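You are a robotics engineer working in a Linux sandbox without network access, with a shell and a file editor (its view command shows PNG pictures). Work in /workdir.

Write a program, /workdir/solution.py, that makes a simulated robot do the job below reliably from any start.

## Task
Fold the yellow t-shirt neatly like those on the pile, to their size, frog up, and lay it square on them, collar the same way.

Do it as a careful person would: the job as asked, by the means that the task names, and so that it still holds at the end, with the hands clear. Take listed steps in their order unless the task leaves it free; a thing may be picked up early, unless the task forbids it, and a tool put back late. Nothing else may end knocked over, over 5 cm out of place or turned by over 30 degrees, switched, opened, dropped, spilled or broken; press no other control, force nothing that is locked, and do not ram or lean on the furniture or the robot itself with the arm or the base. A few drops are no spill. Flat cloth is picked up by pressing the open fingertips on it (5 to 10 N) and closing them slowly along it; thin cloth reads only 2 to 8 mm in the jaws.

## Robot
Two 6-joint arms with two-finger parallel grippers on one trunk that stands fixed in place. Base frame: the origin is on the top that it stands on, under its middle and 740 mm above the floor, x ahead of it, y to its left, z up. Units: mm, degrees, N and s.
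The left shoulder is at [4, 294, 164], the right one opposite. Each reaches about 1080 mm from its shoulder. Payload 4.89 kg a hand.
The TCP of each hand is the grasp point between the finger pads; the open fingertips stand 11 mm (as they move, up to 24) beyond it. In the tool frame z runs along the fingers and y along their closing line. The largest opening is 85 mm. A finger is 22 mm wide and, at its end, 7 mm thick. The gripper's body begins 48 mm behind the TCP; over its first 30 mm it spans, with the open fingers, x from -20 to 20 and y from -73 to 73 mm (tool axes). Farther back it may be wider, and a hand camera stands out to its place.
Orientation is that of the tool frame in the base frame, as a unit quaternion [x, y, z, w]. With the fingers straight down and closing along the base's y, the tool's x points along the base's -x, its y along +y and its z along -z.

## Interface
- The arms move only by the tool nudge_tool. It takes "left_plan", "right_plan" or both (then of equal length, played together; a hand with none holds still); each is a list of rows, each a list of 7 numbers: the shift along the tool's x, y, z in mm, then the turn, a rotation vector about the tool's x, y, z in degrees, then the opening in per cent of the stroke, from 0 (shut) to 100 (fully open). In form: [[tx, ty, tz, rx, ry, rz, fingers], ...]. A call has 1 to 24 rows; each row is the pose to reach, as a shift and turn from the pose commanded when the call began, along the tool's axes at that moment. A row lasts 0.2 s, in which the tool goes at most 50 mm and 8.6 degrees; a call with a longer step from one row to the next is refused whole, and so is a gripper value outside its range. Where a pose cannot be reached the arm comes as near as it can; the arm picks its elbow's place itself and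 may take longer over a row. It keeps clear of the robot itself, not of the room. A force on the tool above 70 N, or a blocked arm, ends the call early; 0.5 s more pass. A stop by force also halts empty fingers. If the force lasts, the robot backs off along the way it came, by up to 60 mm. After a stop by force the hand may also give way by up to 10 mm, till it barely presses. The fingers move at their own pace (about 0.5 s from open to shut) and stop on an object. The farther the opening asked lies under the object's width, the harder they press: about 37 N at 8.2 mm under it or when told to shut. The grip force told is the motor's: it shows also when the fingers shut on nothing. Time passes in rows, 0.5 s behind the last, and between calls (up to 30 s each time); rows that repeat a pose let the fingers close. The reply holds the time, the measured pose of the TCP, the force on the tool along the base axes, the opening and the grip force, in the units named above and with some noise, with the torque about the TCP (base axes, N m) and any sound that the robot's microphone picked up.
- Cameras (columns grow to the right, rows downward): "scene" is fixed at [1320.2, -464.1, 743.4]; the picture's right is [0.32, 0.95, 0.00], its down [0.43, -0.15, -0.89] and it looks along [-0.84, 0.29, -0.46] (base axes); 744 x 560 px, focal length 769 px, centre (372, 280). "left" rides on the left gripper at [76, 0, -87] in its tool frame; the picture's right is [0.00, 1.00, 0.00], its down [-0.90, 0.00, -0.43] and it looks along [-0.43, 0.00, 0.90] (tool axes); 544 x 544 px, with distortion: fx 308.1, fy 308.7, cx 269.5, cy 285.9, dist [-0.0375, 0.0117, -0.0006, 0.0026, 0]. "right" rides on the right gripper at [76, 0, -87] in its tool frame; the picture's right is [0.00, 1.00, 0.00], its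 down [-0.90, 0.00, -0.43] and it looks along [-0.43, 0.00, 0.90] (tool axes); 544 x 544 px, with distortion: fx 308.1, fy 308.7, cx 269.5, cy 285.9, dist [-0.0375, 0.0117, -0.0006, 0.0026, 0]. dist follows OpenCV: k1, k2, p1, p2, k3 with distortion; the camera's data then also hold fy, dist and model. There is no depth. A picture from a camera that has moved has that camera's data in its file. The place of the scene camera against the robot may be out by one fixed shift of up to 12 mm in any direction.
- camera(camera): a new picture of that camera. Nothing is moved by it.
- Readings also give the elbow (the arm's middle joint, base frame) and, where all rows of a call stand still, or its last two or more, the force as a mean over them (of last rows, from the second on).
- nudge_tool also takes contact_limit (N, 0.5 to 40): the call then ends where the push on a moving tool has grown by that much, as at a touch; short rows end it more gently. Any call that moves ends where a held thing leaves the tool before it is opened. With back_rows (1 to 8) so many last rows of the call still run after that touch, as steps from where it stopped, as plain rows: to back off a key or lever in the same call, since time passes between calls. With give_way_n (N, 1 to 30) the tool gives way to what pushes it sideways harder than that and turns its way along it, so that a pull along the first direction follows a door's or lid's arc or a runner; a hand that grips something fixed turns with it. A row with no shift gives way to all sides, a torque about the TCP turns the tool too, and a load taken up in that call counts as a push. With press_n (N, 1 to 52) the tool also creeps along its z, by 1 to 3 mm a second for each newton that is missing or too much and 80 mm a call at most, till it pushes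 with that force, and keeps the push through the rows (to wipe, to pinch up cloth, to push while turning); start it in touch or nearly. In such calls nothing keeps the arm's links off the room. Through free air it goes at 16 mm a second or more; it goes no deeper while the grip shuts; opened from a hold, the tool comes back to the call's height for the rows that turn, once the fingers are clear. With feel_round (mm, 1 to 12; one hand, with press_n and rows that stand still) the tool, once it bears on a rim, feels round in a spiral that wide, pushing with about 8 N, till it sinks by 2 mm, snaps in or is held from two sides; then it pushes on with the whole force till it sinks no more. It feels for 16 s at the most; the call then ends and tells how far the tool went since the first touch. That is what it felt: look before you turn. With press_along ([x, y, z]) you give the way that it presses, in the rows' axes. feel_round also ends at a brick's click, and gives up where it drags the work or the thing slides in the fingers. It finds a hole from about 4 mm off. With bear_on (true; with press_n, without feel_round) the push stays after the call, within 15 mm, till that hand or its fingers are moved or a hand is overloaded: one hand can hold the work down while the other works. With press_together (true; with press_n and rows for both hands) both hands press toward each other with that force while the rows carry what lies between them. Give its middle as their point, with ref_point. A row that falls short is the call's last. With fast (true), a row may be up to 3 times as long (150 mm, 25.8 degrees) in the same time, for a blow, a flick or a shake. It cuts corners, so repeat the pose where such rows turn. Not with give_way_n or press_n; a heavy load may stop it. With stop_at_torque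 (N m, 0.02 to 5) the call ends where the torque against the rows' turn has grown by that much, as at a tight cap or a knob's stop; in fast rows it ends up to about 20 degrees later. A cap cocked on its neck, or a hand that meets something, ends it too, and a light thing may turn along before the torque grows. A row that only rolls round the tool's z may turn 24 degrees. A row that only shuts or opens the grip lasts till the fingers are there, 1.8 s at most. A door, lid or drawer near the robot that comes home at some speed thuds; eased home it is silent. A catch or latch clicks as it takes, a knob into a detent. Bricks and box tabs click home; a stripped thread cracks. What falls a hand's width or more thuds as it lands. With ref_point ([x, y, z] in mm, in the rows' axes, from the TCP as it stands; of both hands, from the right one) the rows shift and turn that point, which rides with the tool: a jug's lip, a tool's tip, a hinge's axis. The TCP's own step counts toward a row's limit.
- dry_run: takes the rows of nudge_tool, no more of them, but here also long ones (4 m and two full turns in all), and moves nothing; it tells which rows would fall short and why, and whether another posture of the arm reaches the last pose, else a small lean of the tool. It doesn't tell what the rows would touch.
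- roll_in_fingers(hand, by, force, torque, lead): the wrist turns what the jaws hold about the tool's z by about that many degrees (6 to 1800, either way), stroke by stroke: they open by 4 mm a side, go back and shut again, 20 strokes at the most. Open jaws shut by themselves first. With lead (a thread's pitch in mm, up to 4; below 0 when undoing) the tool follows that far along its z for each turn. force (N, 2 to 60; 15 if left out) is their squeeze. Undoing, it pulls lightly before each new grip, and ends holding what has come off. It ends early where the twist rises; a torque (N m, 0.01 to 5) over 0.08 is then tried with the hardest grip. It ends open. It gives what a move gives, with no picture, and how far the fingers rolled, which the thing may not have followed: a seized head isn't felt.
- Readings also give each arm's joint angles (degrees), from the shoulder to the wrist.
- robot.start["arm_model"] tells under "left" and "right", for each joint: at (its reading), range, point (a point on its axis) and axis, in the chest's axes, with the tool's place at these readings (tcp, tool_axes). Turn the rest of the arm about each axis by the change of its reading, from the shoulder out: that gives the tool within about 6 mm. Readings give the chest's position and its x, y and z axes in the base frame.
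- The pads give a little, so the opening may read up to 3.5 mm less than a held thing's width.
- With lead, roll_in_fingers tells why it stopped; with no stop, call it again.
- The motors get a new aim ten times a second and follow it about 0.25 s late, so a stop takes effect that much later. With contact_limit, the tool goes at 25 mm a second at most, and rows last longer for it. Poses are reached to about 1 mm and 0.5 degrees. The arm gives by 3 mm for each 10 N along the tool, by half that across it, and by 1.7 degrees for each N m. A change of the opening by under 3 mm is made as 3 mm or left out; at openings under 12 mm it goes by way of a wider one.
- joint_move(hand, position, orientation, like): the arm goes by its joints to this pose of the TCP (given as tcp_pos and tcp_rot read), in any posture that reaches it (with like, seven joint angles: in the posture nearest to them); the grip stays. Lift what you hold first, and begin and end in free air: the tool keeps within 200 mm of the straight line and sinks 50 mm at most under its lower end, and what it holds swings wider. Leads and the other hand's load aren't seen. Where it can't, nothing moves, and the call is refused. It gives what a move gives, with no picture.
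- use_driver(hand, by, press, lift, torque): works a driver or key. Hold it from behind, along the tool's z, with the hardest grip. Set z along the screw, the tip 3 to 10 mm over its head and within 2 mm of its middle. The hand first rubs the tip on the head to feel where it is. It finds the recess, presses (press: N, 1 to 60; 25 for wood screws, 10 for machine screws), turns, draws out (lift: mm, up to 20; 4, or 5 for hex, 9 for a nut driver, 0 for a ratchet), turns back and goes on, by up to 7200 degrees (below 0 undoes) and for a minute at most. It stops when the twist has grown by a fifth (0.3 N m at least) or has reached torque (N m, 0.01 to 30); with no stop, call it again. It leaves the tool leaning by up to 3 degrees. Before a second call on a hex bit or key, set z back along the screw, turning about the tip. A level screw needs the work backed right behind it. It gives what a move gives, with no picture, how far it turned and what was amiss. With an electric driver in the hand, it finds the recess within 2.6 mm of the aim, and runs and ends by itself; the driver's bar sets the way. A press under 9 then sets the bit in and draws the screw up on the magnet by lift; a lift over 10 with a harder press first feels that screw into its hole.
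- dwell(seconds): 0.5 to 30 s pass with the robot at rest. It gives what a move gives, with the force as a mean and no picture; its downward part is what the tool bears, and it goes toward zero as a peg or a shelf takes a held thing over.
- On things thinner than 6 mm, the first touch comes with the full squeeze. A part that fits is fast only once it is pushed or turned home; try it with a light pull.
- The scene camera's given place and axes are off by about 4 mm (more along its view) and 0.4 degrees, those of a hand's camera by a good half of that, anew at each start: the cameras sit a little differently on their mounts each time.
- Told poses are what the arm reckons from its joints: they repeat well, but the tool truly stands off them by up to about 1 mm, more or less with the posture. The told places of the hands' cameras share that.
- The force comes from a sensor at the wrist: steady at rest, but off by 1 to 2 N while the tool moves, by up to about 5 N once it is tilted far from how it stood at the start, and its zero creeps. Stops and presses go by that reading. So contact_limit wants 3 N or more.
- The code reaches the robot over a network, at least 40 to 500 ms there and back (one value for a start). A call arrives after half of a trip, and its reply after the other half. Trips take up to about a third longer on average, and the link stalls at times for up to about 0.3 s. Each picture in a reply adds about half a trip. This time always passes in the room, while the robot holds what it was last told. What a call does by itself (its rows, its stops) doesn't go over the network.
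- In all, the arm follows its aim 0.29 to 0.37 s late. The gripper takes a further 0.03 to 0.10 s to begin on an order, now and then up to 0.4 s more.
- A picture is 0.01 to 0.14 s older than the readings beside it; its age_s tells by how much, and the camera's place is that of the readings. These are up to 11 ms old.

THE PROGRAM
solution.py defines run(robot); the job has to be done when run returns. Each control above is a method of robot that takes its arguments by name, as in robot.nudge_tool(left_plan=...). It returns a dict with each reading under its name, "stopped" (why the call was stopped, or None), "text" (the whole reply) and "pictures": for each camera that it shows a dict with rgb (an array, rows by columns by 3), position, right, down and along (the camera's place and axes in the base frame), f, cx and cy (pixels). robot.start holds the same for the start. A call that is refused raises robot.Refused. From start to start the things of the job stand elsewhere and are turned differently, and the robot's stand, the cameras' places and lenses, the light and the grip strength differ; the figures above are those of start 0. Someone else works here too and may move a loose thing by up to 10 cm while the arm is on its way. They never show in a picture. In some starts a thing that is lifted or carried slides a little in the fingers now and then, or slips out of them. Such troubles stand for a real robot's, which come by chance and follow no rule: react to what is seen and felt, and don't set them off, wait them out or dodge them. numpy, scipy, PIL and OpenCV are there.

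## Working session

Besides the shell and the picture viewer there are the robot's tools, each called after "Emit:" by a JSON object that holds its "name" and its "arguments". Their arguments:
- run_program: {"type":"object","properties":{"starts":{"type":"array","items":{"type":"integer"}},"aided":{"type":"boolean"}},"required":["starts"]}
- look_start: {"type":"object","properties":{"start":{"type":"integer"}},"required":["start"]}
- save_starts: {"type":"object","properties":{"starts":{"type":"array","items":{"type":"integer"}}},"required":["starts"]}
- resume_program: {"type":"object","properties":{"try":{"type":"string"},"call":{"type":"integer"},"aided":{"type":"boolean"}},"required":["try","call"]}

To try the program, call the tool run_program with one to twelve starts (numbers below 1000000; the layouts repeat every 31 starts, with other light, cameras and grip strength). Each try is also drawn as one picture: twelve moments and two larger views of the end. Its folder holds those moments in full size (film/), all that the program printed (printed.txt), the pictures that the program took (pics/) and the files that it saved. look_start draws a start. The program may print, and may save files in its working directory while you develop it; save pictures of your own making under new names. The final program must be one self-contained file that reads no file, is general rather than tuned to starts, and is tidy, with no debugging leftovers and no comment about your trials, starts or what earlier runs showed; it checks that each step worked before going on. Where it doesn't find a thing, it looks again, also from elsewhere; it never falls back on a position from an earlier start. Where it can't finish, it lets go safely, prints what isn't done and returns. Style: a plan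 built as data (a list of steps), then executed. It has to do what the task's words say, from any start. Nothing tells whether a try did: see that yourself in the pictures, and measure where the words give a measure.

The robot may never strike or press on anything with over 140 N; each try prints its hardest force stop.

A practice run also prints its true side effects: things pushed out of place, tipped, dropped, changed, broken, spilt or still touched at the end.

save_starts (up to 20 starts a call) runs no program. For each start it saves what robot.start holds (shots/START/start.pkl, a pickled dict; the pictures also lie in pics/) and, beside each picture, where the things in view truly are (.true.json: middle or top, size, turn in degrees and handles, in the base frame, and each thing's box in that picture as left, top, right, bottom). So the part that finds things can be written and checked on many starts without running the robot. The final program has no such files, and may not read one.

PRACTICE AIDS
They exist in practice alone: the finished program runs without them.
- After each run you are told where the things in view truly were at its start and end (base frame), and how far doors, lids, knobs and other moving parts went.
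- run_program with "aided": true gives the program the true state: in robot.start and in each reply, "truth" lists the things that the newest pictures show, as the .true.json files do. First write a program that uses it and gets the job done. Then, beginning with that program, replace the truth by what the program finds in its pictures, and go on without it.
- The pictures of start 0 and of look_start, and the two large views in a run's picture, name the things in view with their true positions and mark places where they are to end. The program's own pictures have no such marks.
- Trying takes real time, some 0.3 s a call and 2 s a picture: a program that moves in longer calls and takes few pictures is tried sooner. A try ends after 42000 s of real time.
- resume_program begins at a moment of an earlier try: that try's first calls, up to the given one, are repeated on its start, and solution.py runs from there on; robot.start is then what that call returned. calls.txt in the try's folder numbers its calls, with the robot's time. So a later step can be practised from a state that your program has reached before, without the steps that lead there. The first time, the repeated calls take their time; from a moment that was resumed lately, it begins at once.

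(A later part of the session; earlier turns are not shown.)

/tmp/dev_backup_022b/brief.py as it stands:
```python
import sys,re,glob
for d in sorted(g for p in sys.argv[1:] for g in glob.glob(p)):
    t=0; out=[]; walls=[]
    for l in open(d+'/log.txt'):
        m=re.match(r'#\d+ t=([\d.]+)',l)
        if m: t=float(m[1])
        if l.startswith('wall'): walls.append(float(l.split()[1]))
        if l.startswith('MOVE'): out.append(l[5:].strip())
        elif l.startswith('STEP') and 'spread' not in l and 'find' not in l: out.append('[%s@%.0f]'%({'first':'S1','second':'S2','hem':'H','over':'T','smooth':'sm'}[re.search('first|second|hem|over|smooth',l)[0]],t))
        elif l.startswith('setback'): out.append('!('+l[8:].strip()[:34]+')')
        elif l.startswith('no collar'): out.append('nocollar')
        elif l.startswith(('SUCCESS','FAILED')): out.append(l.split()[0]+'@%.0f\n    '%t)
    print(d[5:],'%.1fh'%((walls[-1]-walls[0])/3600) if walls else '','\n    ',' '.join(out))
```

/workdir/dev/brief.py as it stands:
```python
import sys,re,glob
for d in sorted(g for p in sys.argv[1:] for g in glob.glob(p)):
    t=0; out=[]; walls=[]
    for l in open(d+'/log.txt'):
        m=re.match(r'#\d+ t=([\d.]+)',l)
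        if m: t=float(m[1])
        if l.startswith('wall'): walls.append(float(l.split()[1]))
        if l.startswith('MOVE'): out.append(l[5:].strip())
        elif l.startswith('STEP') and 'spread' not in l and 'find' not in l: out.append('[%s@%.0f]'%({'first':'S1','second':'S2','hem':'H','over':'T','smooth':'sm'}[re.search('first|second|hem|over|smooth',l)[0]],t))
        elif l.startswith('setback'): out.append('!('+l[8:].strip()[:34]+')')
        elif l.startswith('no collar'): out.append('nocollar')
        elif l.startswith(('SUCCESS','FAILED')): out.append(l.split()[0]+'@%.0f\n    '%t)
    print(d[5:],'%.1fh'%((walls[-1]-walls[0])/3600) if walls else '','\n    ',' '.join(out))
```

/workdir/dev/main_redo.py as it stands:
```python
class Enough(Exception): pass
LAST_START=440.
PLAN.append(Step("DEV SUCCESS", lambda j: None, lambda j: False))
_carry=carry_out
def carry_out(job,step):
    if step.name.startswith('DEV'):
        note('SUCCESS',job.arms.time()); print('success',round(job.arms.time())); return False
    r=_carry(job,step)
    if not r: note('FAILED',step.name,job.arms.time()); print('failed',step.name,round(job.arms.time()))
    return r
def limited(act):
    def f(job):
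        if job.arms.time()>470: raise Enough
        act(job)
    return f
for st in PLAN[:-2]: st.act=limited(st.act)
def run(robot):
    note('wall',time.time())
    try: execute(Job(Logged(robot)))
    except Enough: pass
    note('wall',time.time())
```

View /workdir/view/a.png

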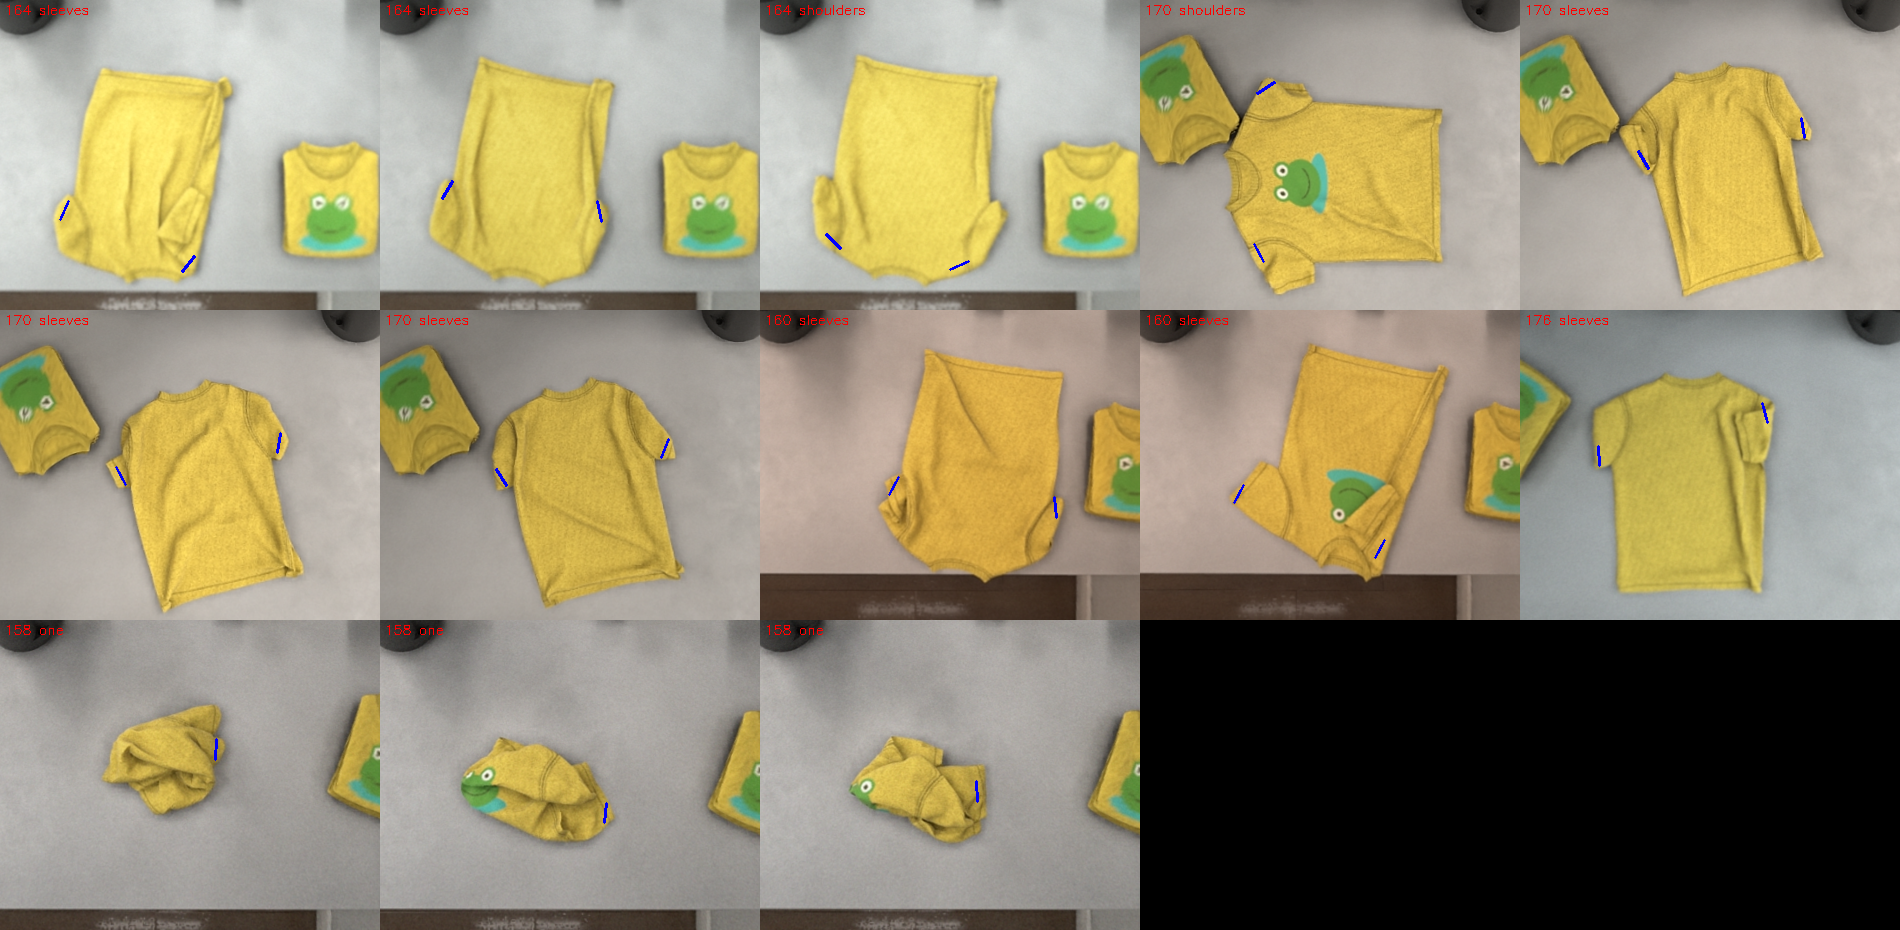

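```bash
cd /workdir; ./mk.sh core.py vision.py handle.py job.py plan.py devwrap.py main_redo.py; python3 -m pyflakes solution.py 2>/dev/null; python3 dev/smoke.py 022_start172 core.py vision.py handle.py job.py plan.py devwrap.py main_redo.py 2>&1 | tail -3; grep -E "^(MOVE|STEP [^s]|setback|SUCCESS|FAILED)" /tmp/log.txt | tr '\n' ';' | cut -c1-900; rm -rf /tmp/dev_backup_023; cp -r dev /tmp/dev_backup_023
```

```text
    g=seq.pop(0); print('PIC',camera,g); assert camera in g
                                                ^^^^^^^^^^^
AssertionError
STEP find the pile;MOVE one;MOVE ends;MOVE sleeves;MOVE hem;STEP fold in the first side;STEP fold in the second side;STEP fold the hem up to the shoulders;STEP turn the shirt over onto the pile;SUCCESS 162.79999999999998;MOVE off;MOVE one;MOVE ends;MOVE sleeves;MOVE hem;STEP fold in the first side;STEP fold in the second side;STEP fold the hem up to the shoulders;STEP turn the shirt over onto the pile;SUCCESS 349.39999999999986;MOVE off;
```

Emit:
{"name": "run_program", "arguments": {"starts": [187,188,189,190,191,192,193,202,203,206,212,216], "aided": true}}

```text
start 187: the program ran to its end; ended at 518 s after 197 calls; force stops 0; side effects: none; picture: runs/023_start187/film.png
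truly, at the start (base frame, mm): yellow t-shirt middle [229.0, 80.0, 26.0], its own corners (two of the hem, then the upper outer ends) [[245.0, 68.0, 1.0], [228.0, 133.0, 1.0], [217.0, 174.0, 5.0], [272.0, -10.0, 1.0]], the middle of its top edge [261.0, 190.0, 1.0], 24% lying open; lid middle [590.0, 645.0, 66.0], turned -90.0 degrees; take-home box middle [590.0, 645.0, 34.0], turned -90.0 degrees; teaspoon middle [566.0, 793.0, 7.0], turned -4.0 degrees
truly, at the end (base frame, mm): yellow t-shirt middle [173.0, -188.0, 56.0], its own corners (two of the hem, then the upper outer ends) [[274.0, -167.0, 53.0], [254.0, -192.0, 55.0], [190.0, -180.0, 48.0], [156.0, -129.0, 60.0]], the middle of its top edge [273.0, -189.0, 54.0], 24% lying open; folded yellow t-shirt middle [160.0, -185.0, 31.0], turned -87.0 degrees
success 267
success 518

start 188: the program ran to its end; ended at 472 s after 167 calls; force stops 0; side effects: none; picture: runs/023_start188/film.png
truly, at the start (base frame, mm): yellow t-shirt middle [210.0, 71.0, 26.0], its own corners (two of the hem, then the upper outer ends) [[228.0, 67.0, 1.0], [186.0, 119.0, 1.0], [159.0, 152.0, 5.0], [285.0, 8.0, 1.0]], the middle of its top edge [193.0, 185.0, 1.0], 24% lying open; lid middle [590.0, 645.0, 66.0], turned -90.0 degrees; teaspoon middle [566.0, 793.0, 7.0], turned -4.0 degrees; side plate middle [370.0, 760.0, 10.0], turned -90.0 degrees
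truly, at the end (base frame, mm): yellow t-shirt middle [401.0, 12.0, 7.0], its own corners (two of the hem, then the upper outer ends) [[244.0, 203.0, 12.0], [542.0, 222.0, 2.0], [642.0, -83.0, 9.0], [185.0, -102.0, 10.0]], the middle of its top edge [401.0, 4.0, 6.0], 71% lying open; folded yellow t-shirt middle [317.0, -333.0, 31.0], turned -109.0 degrees; folded yellow t-shirt middle [312.0, -338.0, 10.0], turned -111.0 degrees
failed smooth and square it on the pile 362

start 189: the program ran to its end; ended at 479 s after 205 calls; force stops 0; side effects: none; picture: runs/023_start189/film.png
truly, at the start (base frame, mm): yellow t-shirt middle [345.0, -120.0, 26.0], its own corners (two of the hem, then the upper outer ends) [[327.0, -114.0, 1.0], [363.0, -171.0, 1.0], [387.0, -206.0, 5.0], [276.0, -49.0, 1.0]], the middle of its top edge [350.0, -235.0, 1.0], 24% lying open; empty portion cup middle [534.0, -584.0, 15.0], turned 90.0 degrees; empty portion cup middle [590.0, -610.0, 15.0], turned 90.0 degrees; empty portion cup middle [450.0, -616.0, 15.0], turned 90.0 degrees; folded yellow t-shirt middle [342.0, 301.0, 31.0], turned 70.0 degrees
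truly, at the end (base frame, mm): yellow t-shirt middle [358.0, 297.0, 56.0], its own corners (two of the hem, then the upper outer ends) [[290.0, 306.0, 62.0], [296.0, 357.0, 52.0], [349.0, 325.0, 49.0], [321.0, 269.0, 51.0]], the middle of its top edge [255.0, 339.0, 43.0], 26% lying open; folded yellow t-shirt middle [341.0, 303.0, 31.0], turned 71.0 degrees; folded yellow t-shirt middle [346.0, 309.0, 10.0], turned 69.0 degrees
success 203
success 479

start 190: the program ran to its end; ended at 493 s after 181 calls; force stops 0; side effects: none; picture: runs/023_start190/film.png
truly, at the start (base frame, mm): yellow t-shirt middle [410.0, -81.0, 26.0], its own corners (two of the hem, then the upper outer ends) [[395.0, -69.0, 1.0], [408.0, -135.0, 1.0], [416.0, -176.0, 5.0], [372.0, 10.0, 1.0]], the middle of its top edge [371.0, -190.0, 1.0], 24% lying open; empty portion cup middle [590.0, -610.0, 15.0], turned 90.0 degrees; empty portion cup middle [534.0, -584.0, 15.0], turned 90.0 degrees; empty portion cup middle [450.0, -616.0, 15.0], turned 90.0 degrees; empty baking case middle [580.0, -720.0, 15.0], turned 90.0 degrees; empty baking case middle [488.0, -706.0, 15.0], turned 90.0 degrees; sprinkle dish middle [320.0, -620.0, 23.0], turned 90.0 degrees; folded yellow t-shirt middle [309.0, 293.0, 31.0], turned 72.0 degrees; empty baking case middle [396.0, -732.0, 15.0], turned 90.0 degrees; folded yellow t-shirt middle [313.0, 299.0, 10.0], turned 69.0 degrees
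truly, at the end (base frame, mm): yellow t-shirt middle [329.0, 282.0, 55.0], its own corners (two of the hem, then the upper outer ends) [[243.0, 281.0, 53.0], [261.0, 380.0, 50.0], [309.0, 238.0, 70.0], [340.0, 269.0, 57.0]], the middle of its top edge [217.0, 313.0, 43.0], 28% lying open; folded yellow t-shirt middle [308.0, 293.0, 31.0], turned 72.0 degrees; folded yellow t-shirt middle [313.0, 299.0, 10.0], turned 69.0 degrees
success 234
success 492

start 191: the program ran to its end; ended at 477 s after 178 calls; force stops 0; side effects: none; picture: runs/023_start191/film.png
truly, at the start (base frame, mm): yellow t-shirt middle [263.0, -110.0, 26.0], its own corners (two of the hem, then the upper outer ends) [[245.0, -107.0, 1.0], [291.0, -156.0, 1.0], [320.0, -186.0, 5.0], [182.0, -53.0, 1.0]], the middle of its top edge [290.0, -222.0, 1.0], 24% lying open; empty portion cup middle [484.0, -584.0, 15.0], turned 90.0 degrees; empty portion cup middle [540.0, -610.0, 15.0], turned 90.0 degrees; empty portion cup middle [400.0, -616.0, 15.0], turned 90.0 degrees; empty baking case middle [438.0, -706.0, 15.0], turned 90.0 degrees; empty baking case middle [530.0, -720.0, 15.0], turned 90.0 degrees; sprinkle dish middle [270.0, -620.0, 23.0], turned 90.0 degrees; empty baking case middle [346.0, -732.0, 15.0], turned 90.0 degrees; folded yellow t-shirt middle [372.0, 277.0, 31.0], turned 85.0 degrees; folded yellow t-shirt middle [374.0, 290.0, 10.0], turned 82.0 degrees
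truly, at the end (base frame, mm): yellow t-shirt middle [385.0, -92.0, 8.0], its own corners (two of the hem, then the upper outer ends) [[177.0, -86.0, 13.0], [169.0, -75.0, 24.0], [456.0, -126.0, 8.0], [443.0, -93.0, 18.0]], the middle of its top edge [582.0, -92.0, 2.0], 49% lying open; folded yellow t-shirt middle [392.0, 276.0, 31.0], turned 88.0 degrees; folded yellow t-shirt middle [390.0, 288.0, 10.0], turned 85.0 degrees
success 257

start 192: the program ran to its end; ended at 471 s after 197 calls; force stops 0; side effects: none; picture: runs/023_start192/film.png
truly, at the start (base frame, mm): yellow t-shirt middle [366.0, -32.0, 26.0], its own corners (two of the hem, then the upper outer ends) [[348.0, -29.0, 1.0], [391.0, -80.0, 1.0], [418.0, -112.0, 5.0], [289.0, 29.0, 1.0]], the middle of its top edge [386.0, -146.0, 1.0], 24% lying open; empty portion cup middle [534.0, -584.0, 15.0], turned 90.0 degrees; empty portion cup middle [590.0, -610.0, 15.0], turned 90.0 degrees; empty portion cup middle [450.0, -616.0, 15.0], turned 90.0 degrees; empty baking case middle [580.0, -720.0, 15.0], turned 90.0 degrees; empty baking case middle [488.0, -706.0, 15.0], turned 90.0 degrees; sprinkle dish middle [320.0, -620.0, 23.0], turned 90.0 degrees
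truly, at the end (base frame, mm): yellow t-shirt middle [424.0, -4.0, 8.0], its own corners (two of the hem, then the upper outer ends) [[201.0, -29.0, 30.0], [204.0, 29.0, 21.0], [508.0, 20.0, 14.0], [503.0, -41.0, 9.0]], the middle of its top edge [624.0, 2.0, 2.0], 48% lying open; folded yellow t-shirt middle [280.0, 315.0, 31.0], turned 112.0 degrees; folded yellow t-shirt middle [277.0, 323.0, 10.0], turned 110.0 degrees
failed fold in the second side 332

start 193: the program ran to its end; ended at 488 s after 187 calls; force stops 0; side effects: none; picture: runs/023_start193/film.png
truly, at the start (base frame, mm): yellow t-shirt middle [281.0, -149.0, 26.0], its own corners (two of the hem, then the upper outer ends) [[265.0, -139.0, 1.0], [287.0, -202.0, 1.0], [302.0, -241.0, 5.0], [230.0, -64.0, 1.0]], the middle of its top edge [260.0, -262.0, 1.0], 24% lying open; empty portion cup middle [434.0, -584.0, 15.0], turned 90.0 degrees; empty portion cup middle [490.0, -610.0, 15.0], turned 90.0 degrees; empty portion cup middle [350.0, -616.0, 15.0], turned 90.0 degrees; empty baking case middle [480.0, -720.0, 15.0], turned 90.0 degrees; empty baking case middle [388.0, -706.0, 15.0], turned 90.0 degrees; sprinkle dish middle [220.0, -620.0, 23.0], turned 90.0 degrees; empty baking case middle [296.0, -732.0, 15.0], turned 90.0 degrees; folded yellow t-shirt middle [212.0, 213.0, 31.0], turned 65.0 degrees; folded yellow t-shirt middle [218.0, 215.0, 10.0], turned 63.0 degrees
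truly, at the end (base frame, mm): yellow t-shirt middle [347.0, -73.0, 6.0], its own corners (two of the hem, then the upper outer ends) [[128.0, -237.0, 4.0], [126.0, 53.0, 2.0], [414.0, 91.0, 1.0], [434.0, -243.0, 2.0]], the middle of its top edge [541.0, -64.0, 2.0], 91% lying open; folded yellow t-shirt middle [212.0, 213.0, 31.0], turned 65.0 degrees; folded yellow t-shirt middle [218.0, 215.0, 10.0], turned 63.0 degrees
success 224

start 202: the program ran to its end; ended at 445 s after 174 calls; force stops 0; side effects: none; picture: runs/023_start202/film.png
truly, at the start (base frame, mm): yellow t-shirt middle [223.0, 47.0, 26.0], its own corners (two of the hem, then the upper outer ends) [[240.0, 37.0, 1.0], [216.0, 100.0, 1.0], [201.0, 139.0, 5.0], [275.0, -37.0, 1.0]], the middle of its top edge [244.0, 160.0, 1.0], 24% lying open; lid middle [590.0, 645.0, 66.0], turned -90.0 degrees; sprinkle dish middle [280.0, 620.0, 23.0], turned -90.0 degrees; teaspoon middle [566.0, 793.0, 7.0], turned -4.0 degrees; side plate middle [370.0, 760.0, 10.0], turned -90.0 degrees; folded yellow t-shirt middle [216.0, -214.0, 31.0], turned -113.0 degrees; folded yellow t-shirt middle [210.0, -216.0, 10.0], turned -115.0 degrees
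truly, at the end (base frame, mm): yellow t-shirt middle [203.0, -212.0, 56.0], its own corners (two of the hem, then the upper outer ends) [[273.0, -223.0, 58.0], [272.0, -279.0, 55.0], [177.0, -210.0, 59.0], [243.0, -196.0, 61.0]], the middle of its top edge [293.0, -259.0, 50.0], 27% lying open; folded yellow t-shirt middle [216.0, -214.0, 31.0], turned -113.0 degrees; folded yellow t-shirt middle [210.0, -216.0, 10.0], turned -115.0 degrees
failed fold the hem up to the shoulders 174
success 444

start 203: the program ran to its end; ended at 459 s after 192 calls; force stops 0; side effects: none; picture: runs/023_start203/film.png
truly, at the start (base frame, mm): yellow t-shirt middle [226.0, 77.0, 26.0], its own corners (two of the hem, then the upper outer ends) [[245.0, 77.0, 1.0], [191.0, 118.0, 1.0], [158.0, 143.0, 5.0], [315.0, 34.0, 1.0]], the middle of its top edge [182.0, 183.0, 1.0], 24% lying open; lid middle [590.0, 645.0, 66.0], turned -90.0 degrees; sprinkle dish middle [280.0, 620.0, 23.0], turned -90.0 degrees; folded yellow t-shirt middle [271.0, -212.0, 31.0], turned -77.0 degrees; take-home box middle [590.0, 645.0, 34.0], turned -90.0 degrees; folded yellow t-shirt middle [273.0, -214.0, 10.0], turned -79.0 degrees
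truly, at the end (base frame, mm): yellow t-shirt middle [277.0, -193.0, 59.0], its own corners (two of the hem, then the upper outer ends) [[356.0, -143.0, 51.0], [361.0, -200.0, 54.0], [264.0, -247.0, 59.0], [268.0, -129.0, 54.0]], the middle of its top edge [384.0, -188.0, 46.0], 24% lying open; folded yellow t-shirt middle [283.0, -181.0, 31.0], turned -74.0 degrees; folded yellow t-shirt middle [285.0, -185.0, 10.0], turned -76.0 degrees
success 223
success 458

start 206: the program ran to its end; ended at 487 s after 193 calls; force stops 0; side effects: none; picture: runs/023_start206/film.png
truly, at the start (base frame, mm): yellow t-shirt middle [231.0, -95.0, 26.0], its own corners (two of the hem, then the upper outer ends) [[216.0, -84.0, 1.0], [233.0, -149.0, 1.0], [245.0, -190.0, 5.0], [187.0, -7.0, 1.0]], the middle of its top edge [201.0, -206.0, 1.0], 24% lying open; empty portion cup middle [434.0, -584.0, 15.0], turned 90.0 degrees; empty portion cup middle [490.0, -610.0, 15.0], turned 90.0 degrees; empty portion cup middle [350.0, -616.0, 15.0], turned 90.0 degrees; empty baking case middle [480.0, -720.0, 15.0], turned 90.0 degrees; empty baking case middle [388.0, -706.0, 15.0], turned 90.0 degrees
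truly, at the end (base frame, mm): yellow t-shirt middle [429.0, -42.0, 14.0], its own corners (two of the hem, then the upper outer ends) [[513.0, -92.0, 9.0], [524.0, -10.0, 18.0], [419.0, -60.0, 15.0], [456.0, 4.0, 11.0]], the middle of its top edge [548.0, -61.0, 2.0], 27% lying open; folded yellow t-shirt middle [268.0, 255.0, 31.0], turned 106.0 degrees; folded yellow t-shirt middle [266.0, 258.0, 10.0], turned 104.0 degrees
success 233

start 212: the program ran to its end; ended at 493 s after 193 calls; force stops 0; side effects: none; picture: runs/023_start212/film.png
truly, at the start (base frame, mm): yellow t-shirt middle [288.0, -64.0, 26.0], its own corners (two of the hem, then the upper outer ends) [[269.0, -61.0, 1.0], [314.0, -110.0, 1.0], [343.0, -141.0, 5.0], [208.0, -5.0, 1.0]], the middle of its top edge [312.0, -176.0, 1.0], 24% lying open; empty portion cup middle [434.0, -584.0, 15.0], turned 90.0 degrees; empty portion cup middle [490.0, -610.0, 15.0], turned 90.0 degrees; empty portion cup middle [350.0, -616.0, 15.0], turned 90.0 degrees; empty baking case middle [480.0, -720.0, 15.0], turned 90.0 degrees; empty baking case middle [388.0, -706.0, 15.0], turned 90.0 degrees; sprinkle dish middle [220.0, -620.0, 23.0], turned 90.0 degrees; empty baking case middle [296.0, -732.0, 15.0], turned 90.0 degrees; folded yellow t-shirt middle [330.0, 169.0, 31.0], turned 113.0 degrees; folded yellow t-shirt middle [328.0, 178.0, 10.0], turned 111.0 degrees
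truly, at the end (base frame, mm): yellow t-shirt middle [360.0, -256.0, 7.0], its own corners (two of the hem, then the upper outer ends) [[484.0, -70.0, 2.0], [541.0, -299.0, 4.0], [413.0, -457.0, 4.0], [149.0, -107.0, 1.0]], the middle of its top edge [227.0, -347.0, 2.0], 78% lying open; folded yellow t-shirt middle [330.0, 169.0, 31.0], turned 113.0 degrees; folded yellow t-shirt middle [328.0, 178.0, 10.0], turned 111.0 degrees
failed fold in the second side 205
failed fold in the second side 414

start 216: the program ran to its end; ended at 480 s after 196 calls; force stops 0; side effects: none; picture: runs/023_start216/film.png
truly, at the start (base frame, mm): yellow t-shirt middle [231.0, 51.0, 26.0], its own corners (two of the hem, then the upper outer ends) [[245.0, 39.0, 1.0], [234.0, 105.0, 1.0], [227.0, 146.0, 5.0], [265.0, -41.0, 1.0]], the middle of its top edge [273.0, 159.0, 1.0], 24% lying open; lid middle [590.0, 645.0, 66.0], turned -90.0 degrees; take-home box middle [590.0, 645.0, 34.0], turned -90.0 degrees; sprinkle dish middle [280.0, 620.0, 23.0], turned -90.0 degrees; side plate middle [370.0, 760.0, 10.0], turned -90.0 degrees; teaspoon middle [566.0, 793.0, 7.0], turned -4.0 degrees; empty portion cup middle [150.0, 616.0, 15.0], turned -90.0 degrees
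truly, at the end (base frame, mm): yellow t-shirt middle [432.0, 68.0, 6.0], its own corners (two of the hem, then the upper outer ends) [[642.0, 215.0, 5.0], [656.0, 56.0, 17.0], [342.0, 78.0, 9.0], [323.0, 167.0, 1.0]], the middle of its top edge [240.0, 15.0, 2.0], 69% lying open; folded yellow t-shirt middle [289.0, -337.0, 31.0], turned -53.0 degrees; folded yellow t-shirt middle [258.0, -347.0, 10.0], turned -76.0 degrees
success 275
```

```bash
cd /workdir; ls; ls runs | tail -15; wc -l dev/*.py; python3 dev/brief.py 'runs/023*' | head -300
```

```text
dev
mk.sh
montage.py
pics
runs
shots
solution.py
start0
view
022_start181
022_start183
022_start185
023_start187
023_start188
023_start189
023_start190
023_start191
023_start192
023_start193
023_start202
023_start203
023_start206
023_start212
023_start216
    21 dev/body.py
    13 dev/brief.py
    18 dev/collar.py
   376 dev/core.py
    12 dev/crop.py
    26 dev/devwrap.py
    25 dev/dry.py
    35 dev/dry2.py
    34 dev/dry3.py
    24 dev/dry4.py
    20 dev/dry5.py
    15 dev/e1.py
    32 dev/e2.py
    42 dev/e3.py
    28 dev/e4.py
    49 dev/e5.py
    14 dev/e6.py
    10 dev/e7.py
    21 dev/ends.py
    36 dev/fake.py
    34 dev/gate.py
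    26 dev/grips.py
   127 dev/handle.py
   518 dev/job.py
   275 dev/job8.py
     1 dev/keys.py
    19 dev/kin.py
    26 dev/laid.py
     9 dev/ld.py
    65 dev/lib0.py
    11 dev/main.py
    11 dev/main_plain.py
    21 dev/main_redo.py
    25 dev/masks.py
    15 dev/neck.py
    25 dev/neck2.py
    18 dev/nudge.py
    19 dev/onpile.py
    25 dev/packets.py
    25 dev/pk.py
    70 dev/plan.py
    33 dev/r1.py
    29 dev/r2.py
     7 dev/r3.py
    33 dev/rx.py
    44 dev/seq.py
    21 dev/show.py
    21 dev/side26.py
    16 dev/smoke.py
    29 dev/states.py
    20 dev/steps.py
    80 dev/t.py
    32 dev/tr.py
    15 dev/vis0.py
   304 dev/vision.py
    12 dev/why.py
    39 dev/wrinkle.py
     9 dev/zoom.py
  2960 total
023_start187 4.2h 
     one ends turn shoulders hem [S1@144] [S2@166] [H@187] [T@211] [sm@247] SUCCESS@267
     off one ends sleeves hem [S1@399] [S2@418] [H@440] [T@466] [sm@505] SUCCESS@518
    
023_start188 3.3h 
     one ends turn shoulders hem [S1@143] [S2@166] [H@190] [T@218] [sm@251] [sm@266] [sm@280] [sm@309] [sm@335] FAILED@362
     off one ends sleeves
023_start189 3.9h 
     one ends sleeves hem [S1@96] [S2@115] [H@133] [T@154] [sm@181] [sm@192] SUCCESS@203
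     off one ends hem shoulders hem sleeves hem [S1@394] [S2@413] [H@431] [T@452] SUCCESS@479
    
023_start190 3.9h 
     one ends sleeves hem [S1@116] [S2@138] [H@159] [T@184] [sm@221] SUCCESS@234
     off one ends sleeves hem [S1@365] [S2@387] [H@408] [T@433] [sm@466] [sm@478] SUCCESS@492
    
023_start191 3.7h 
     one ends sleeves hem [S1@119] [S2@142] [H@173] [T@200] [sm@232] [sm@244] SUCCESS@257
     off one ends hem sleeves hem [S1@430] [S2@453] [H@476]
023_start192 3.9h 
     one ends sleeves sleeves one ends turn shoulders hem nocollar hem [S1@260] [S2@279] [S2@298] [S2@314] FAILED@332
     one ends sleeves hem [S1@430] [S2@452] [S2@471]
023_start193 4.1h 
     one ends sleeves hem [S1@112] [S2@131] [H@161] [T@188] SUCCESS@224
     off one ends sleeves hem sleeves !(the arms have no room for a move) one ends sleeves hem [S1@488]
023_start202 4.0h 
     one ends sleeves hem [S1@107] [S2@128] [H@148] FAILED@174
     one one ends hem shoulders hem [S1@332] [S2@355] [H@374] [T@400] [sm@432] SUCCESS@444
    
023_start203 3.9h 
     one ends sleeves hem [S1@98] [S2@116] [H@136] [T@159] [sm@189] [sm@201] [sm@212] SUCCESS@223
     off one ends sleeves hem [S1@346] [S2@365] [H@384] [T@406] [sm@436] [sm@447] SUCCESS@458
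    
023_start206 3.9h 
     one ends hem shoulders hem [S1@137] [S2@159] [H@181] [T@202] SUCCESS@233
     off one ends sleeves hem nocollar sleeves hem [S1@418] [S2@439] [H@461] [T@486]
023_start212 3.3h 
     one ends sleeves hem [S1@115] [S2@136] [S2@157] [S2@183] FAILED@205
     one ends hem hem [S1@319] [S2@342] [S2@362] [S2@388] FAILED@414
     one ends sleeves
023_start216 3.9h 
     one ends turn shoulders hem nocollar hem [S1@156] [S2@175] [H@197] [T@221] [sm@263] SUCCESS@275
     off one ends sleeves !(the right hand fell short) one ends sleeves hem [S1@460] [S2@480]
```

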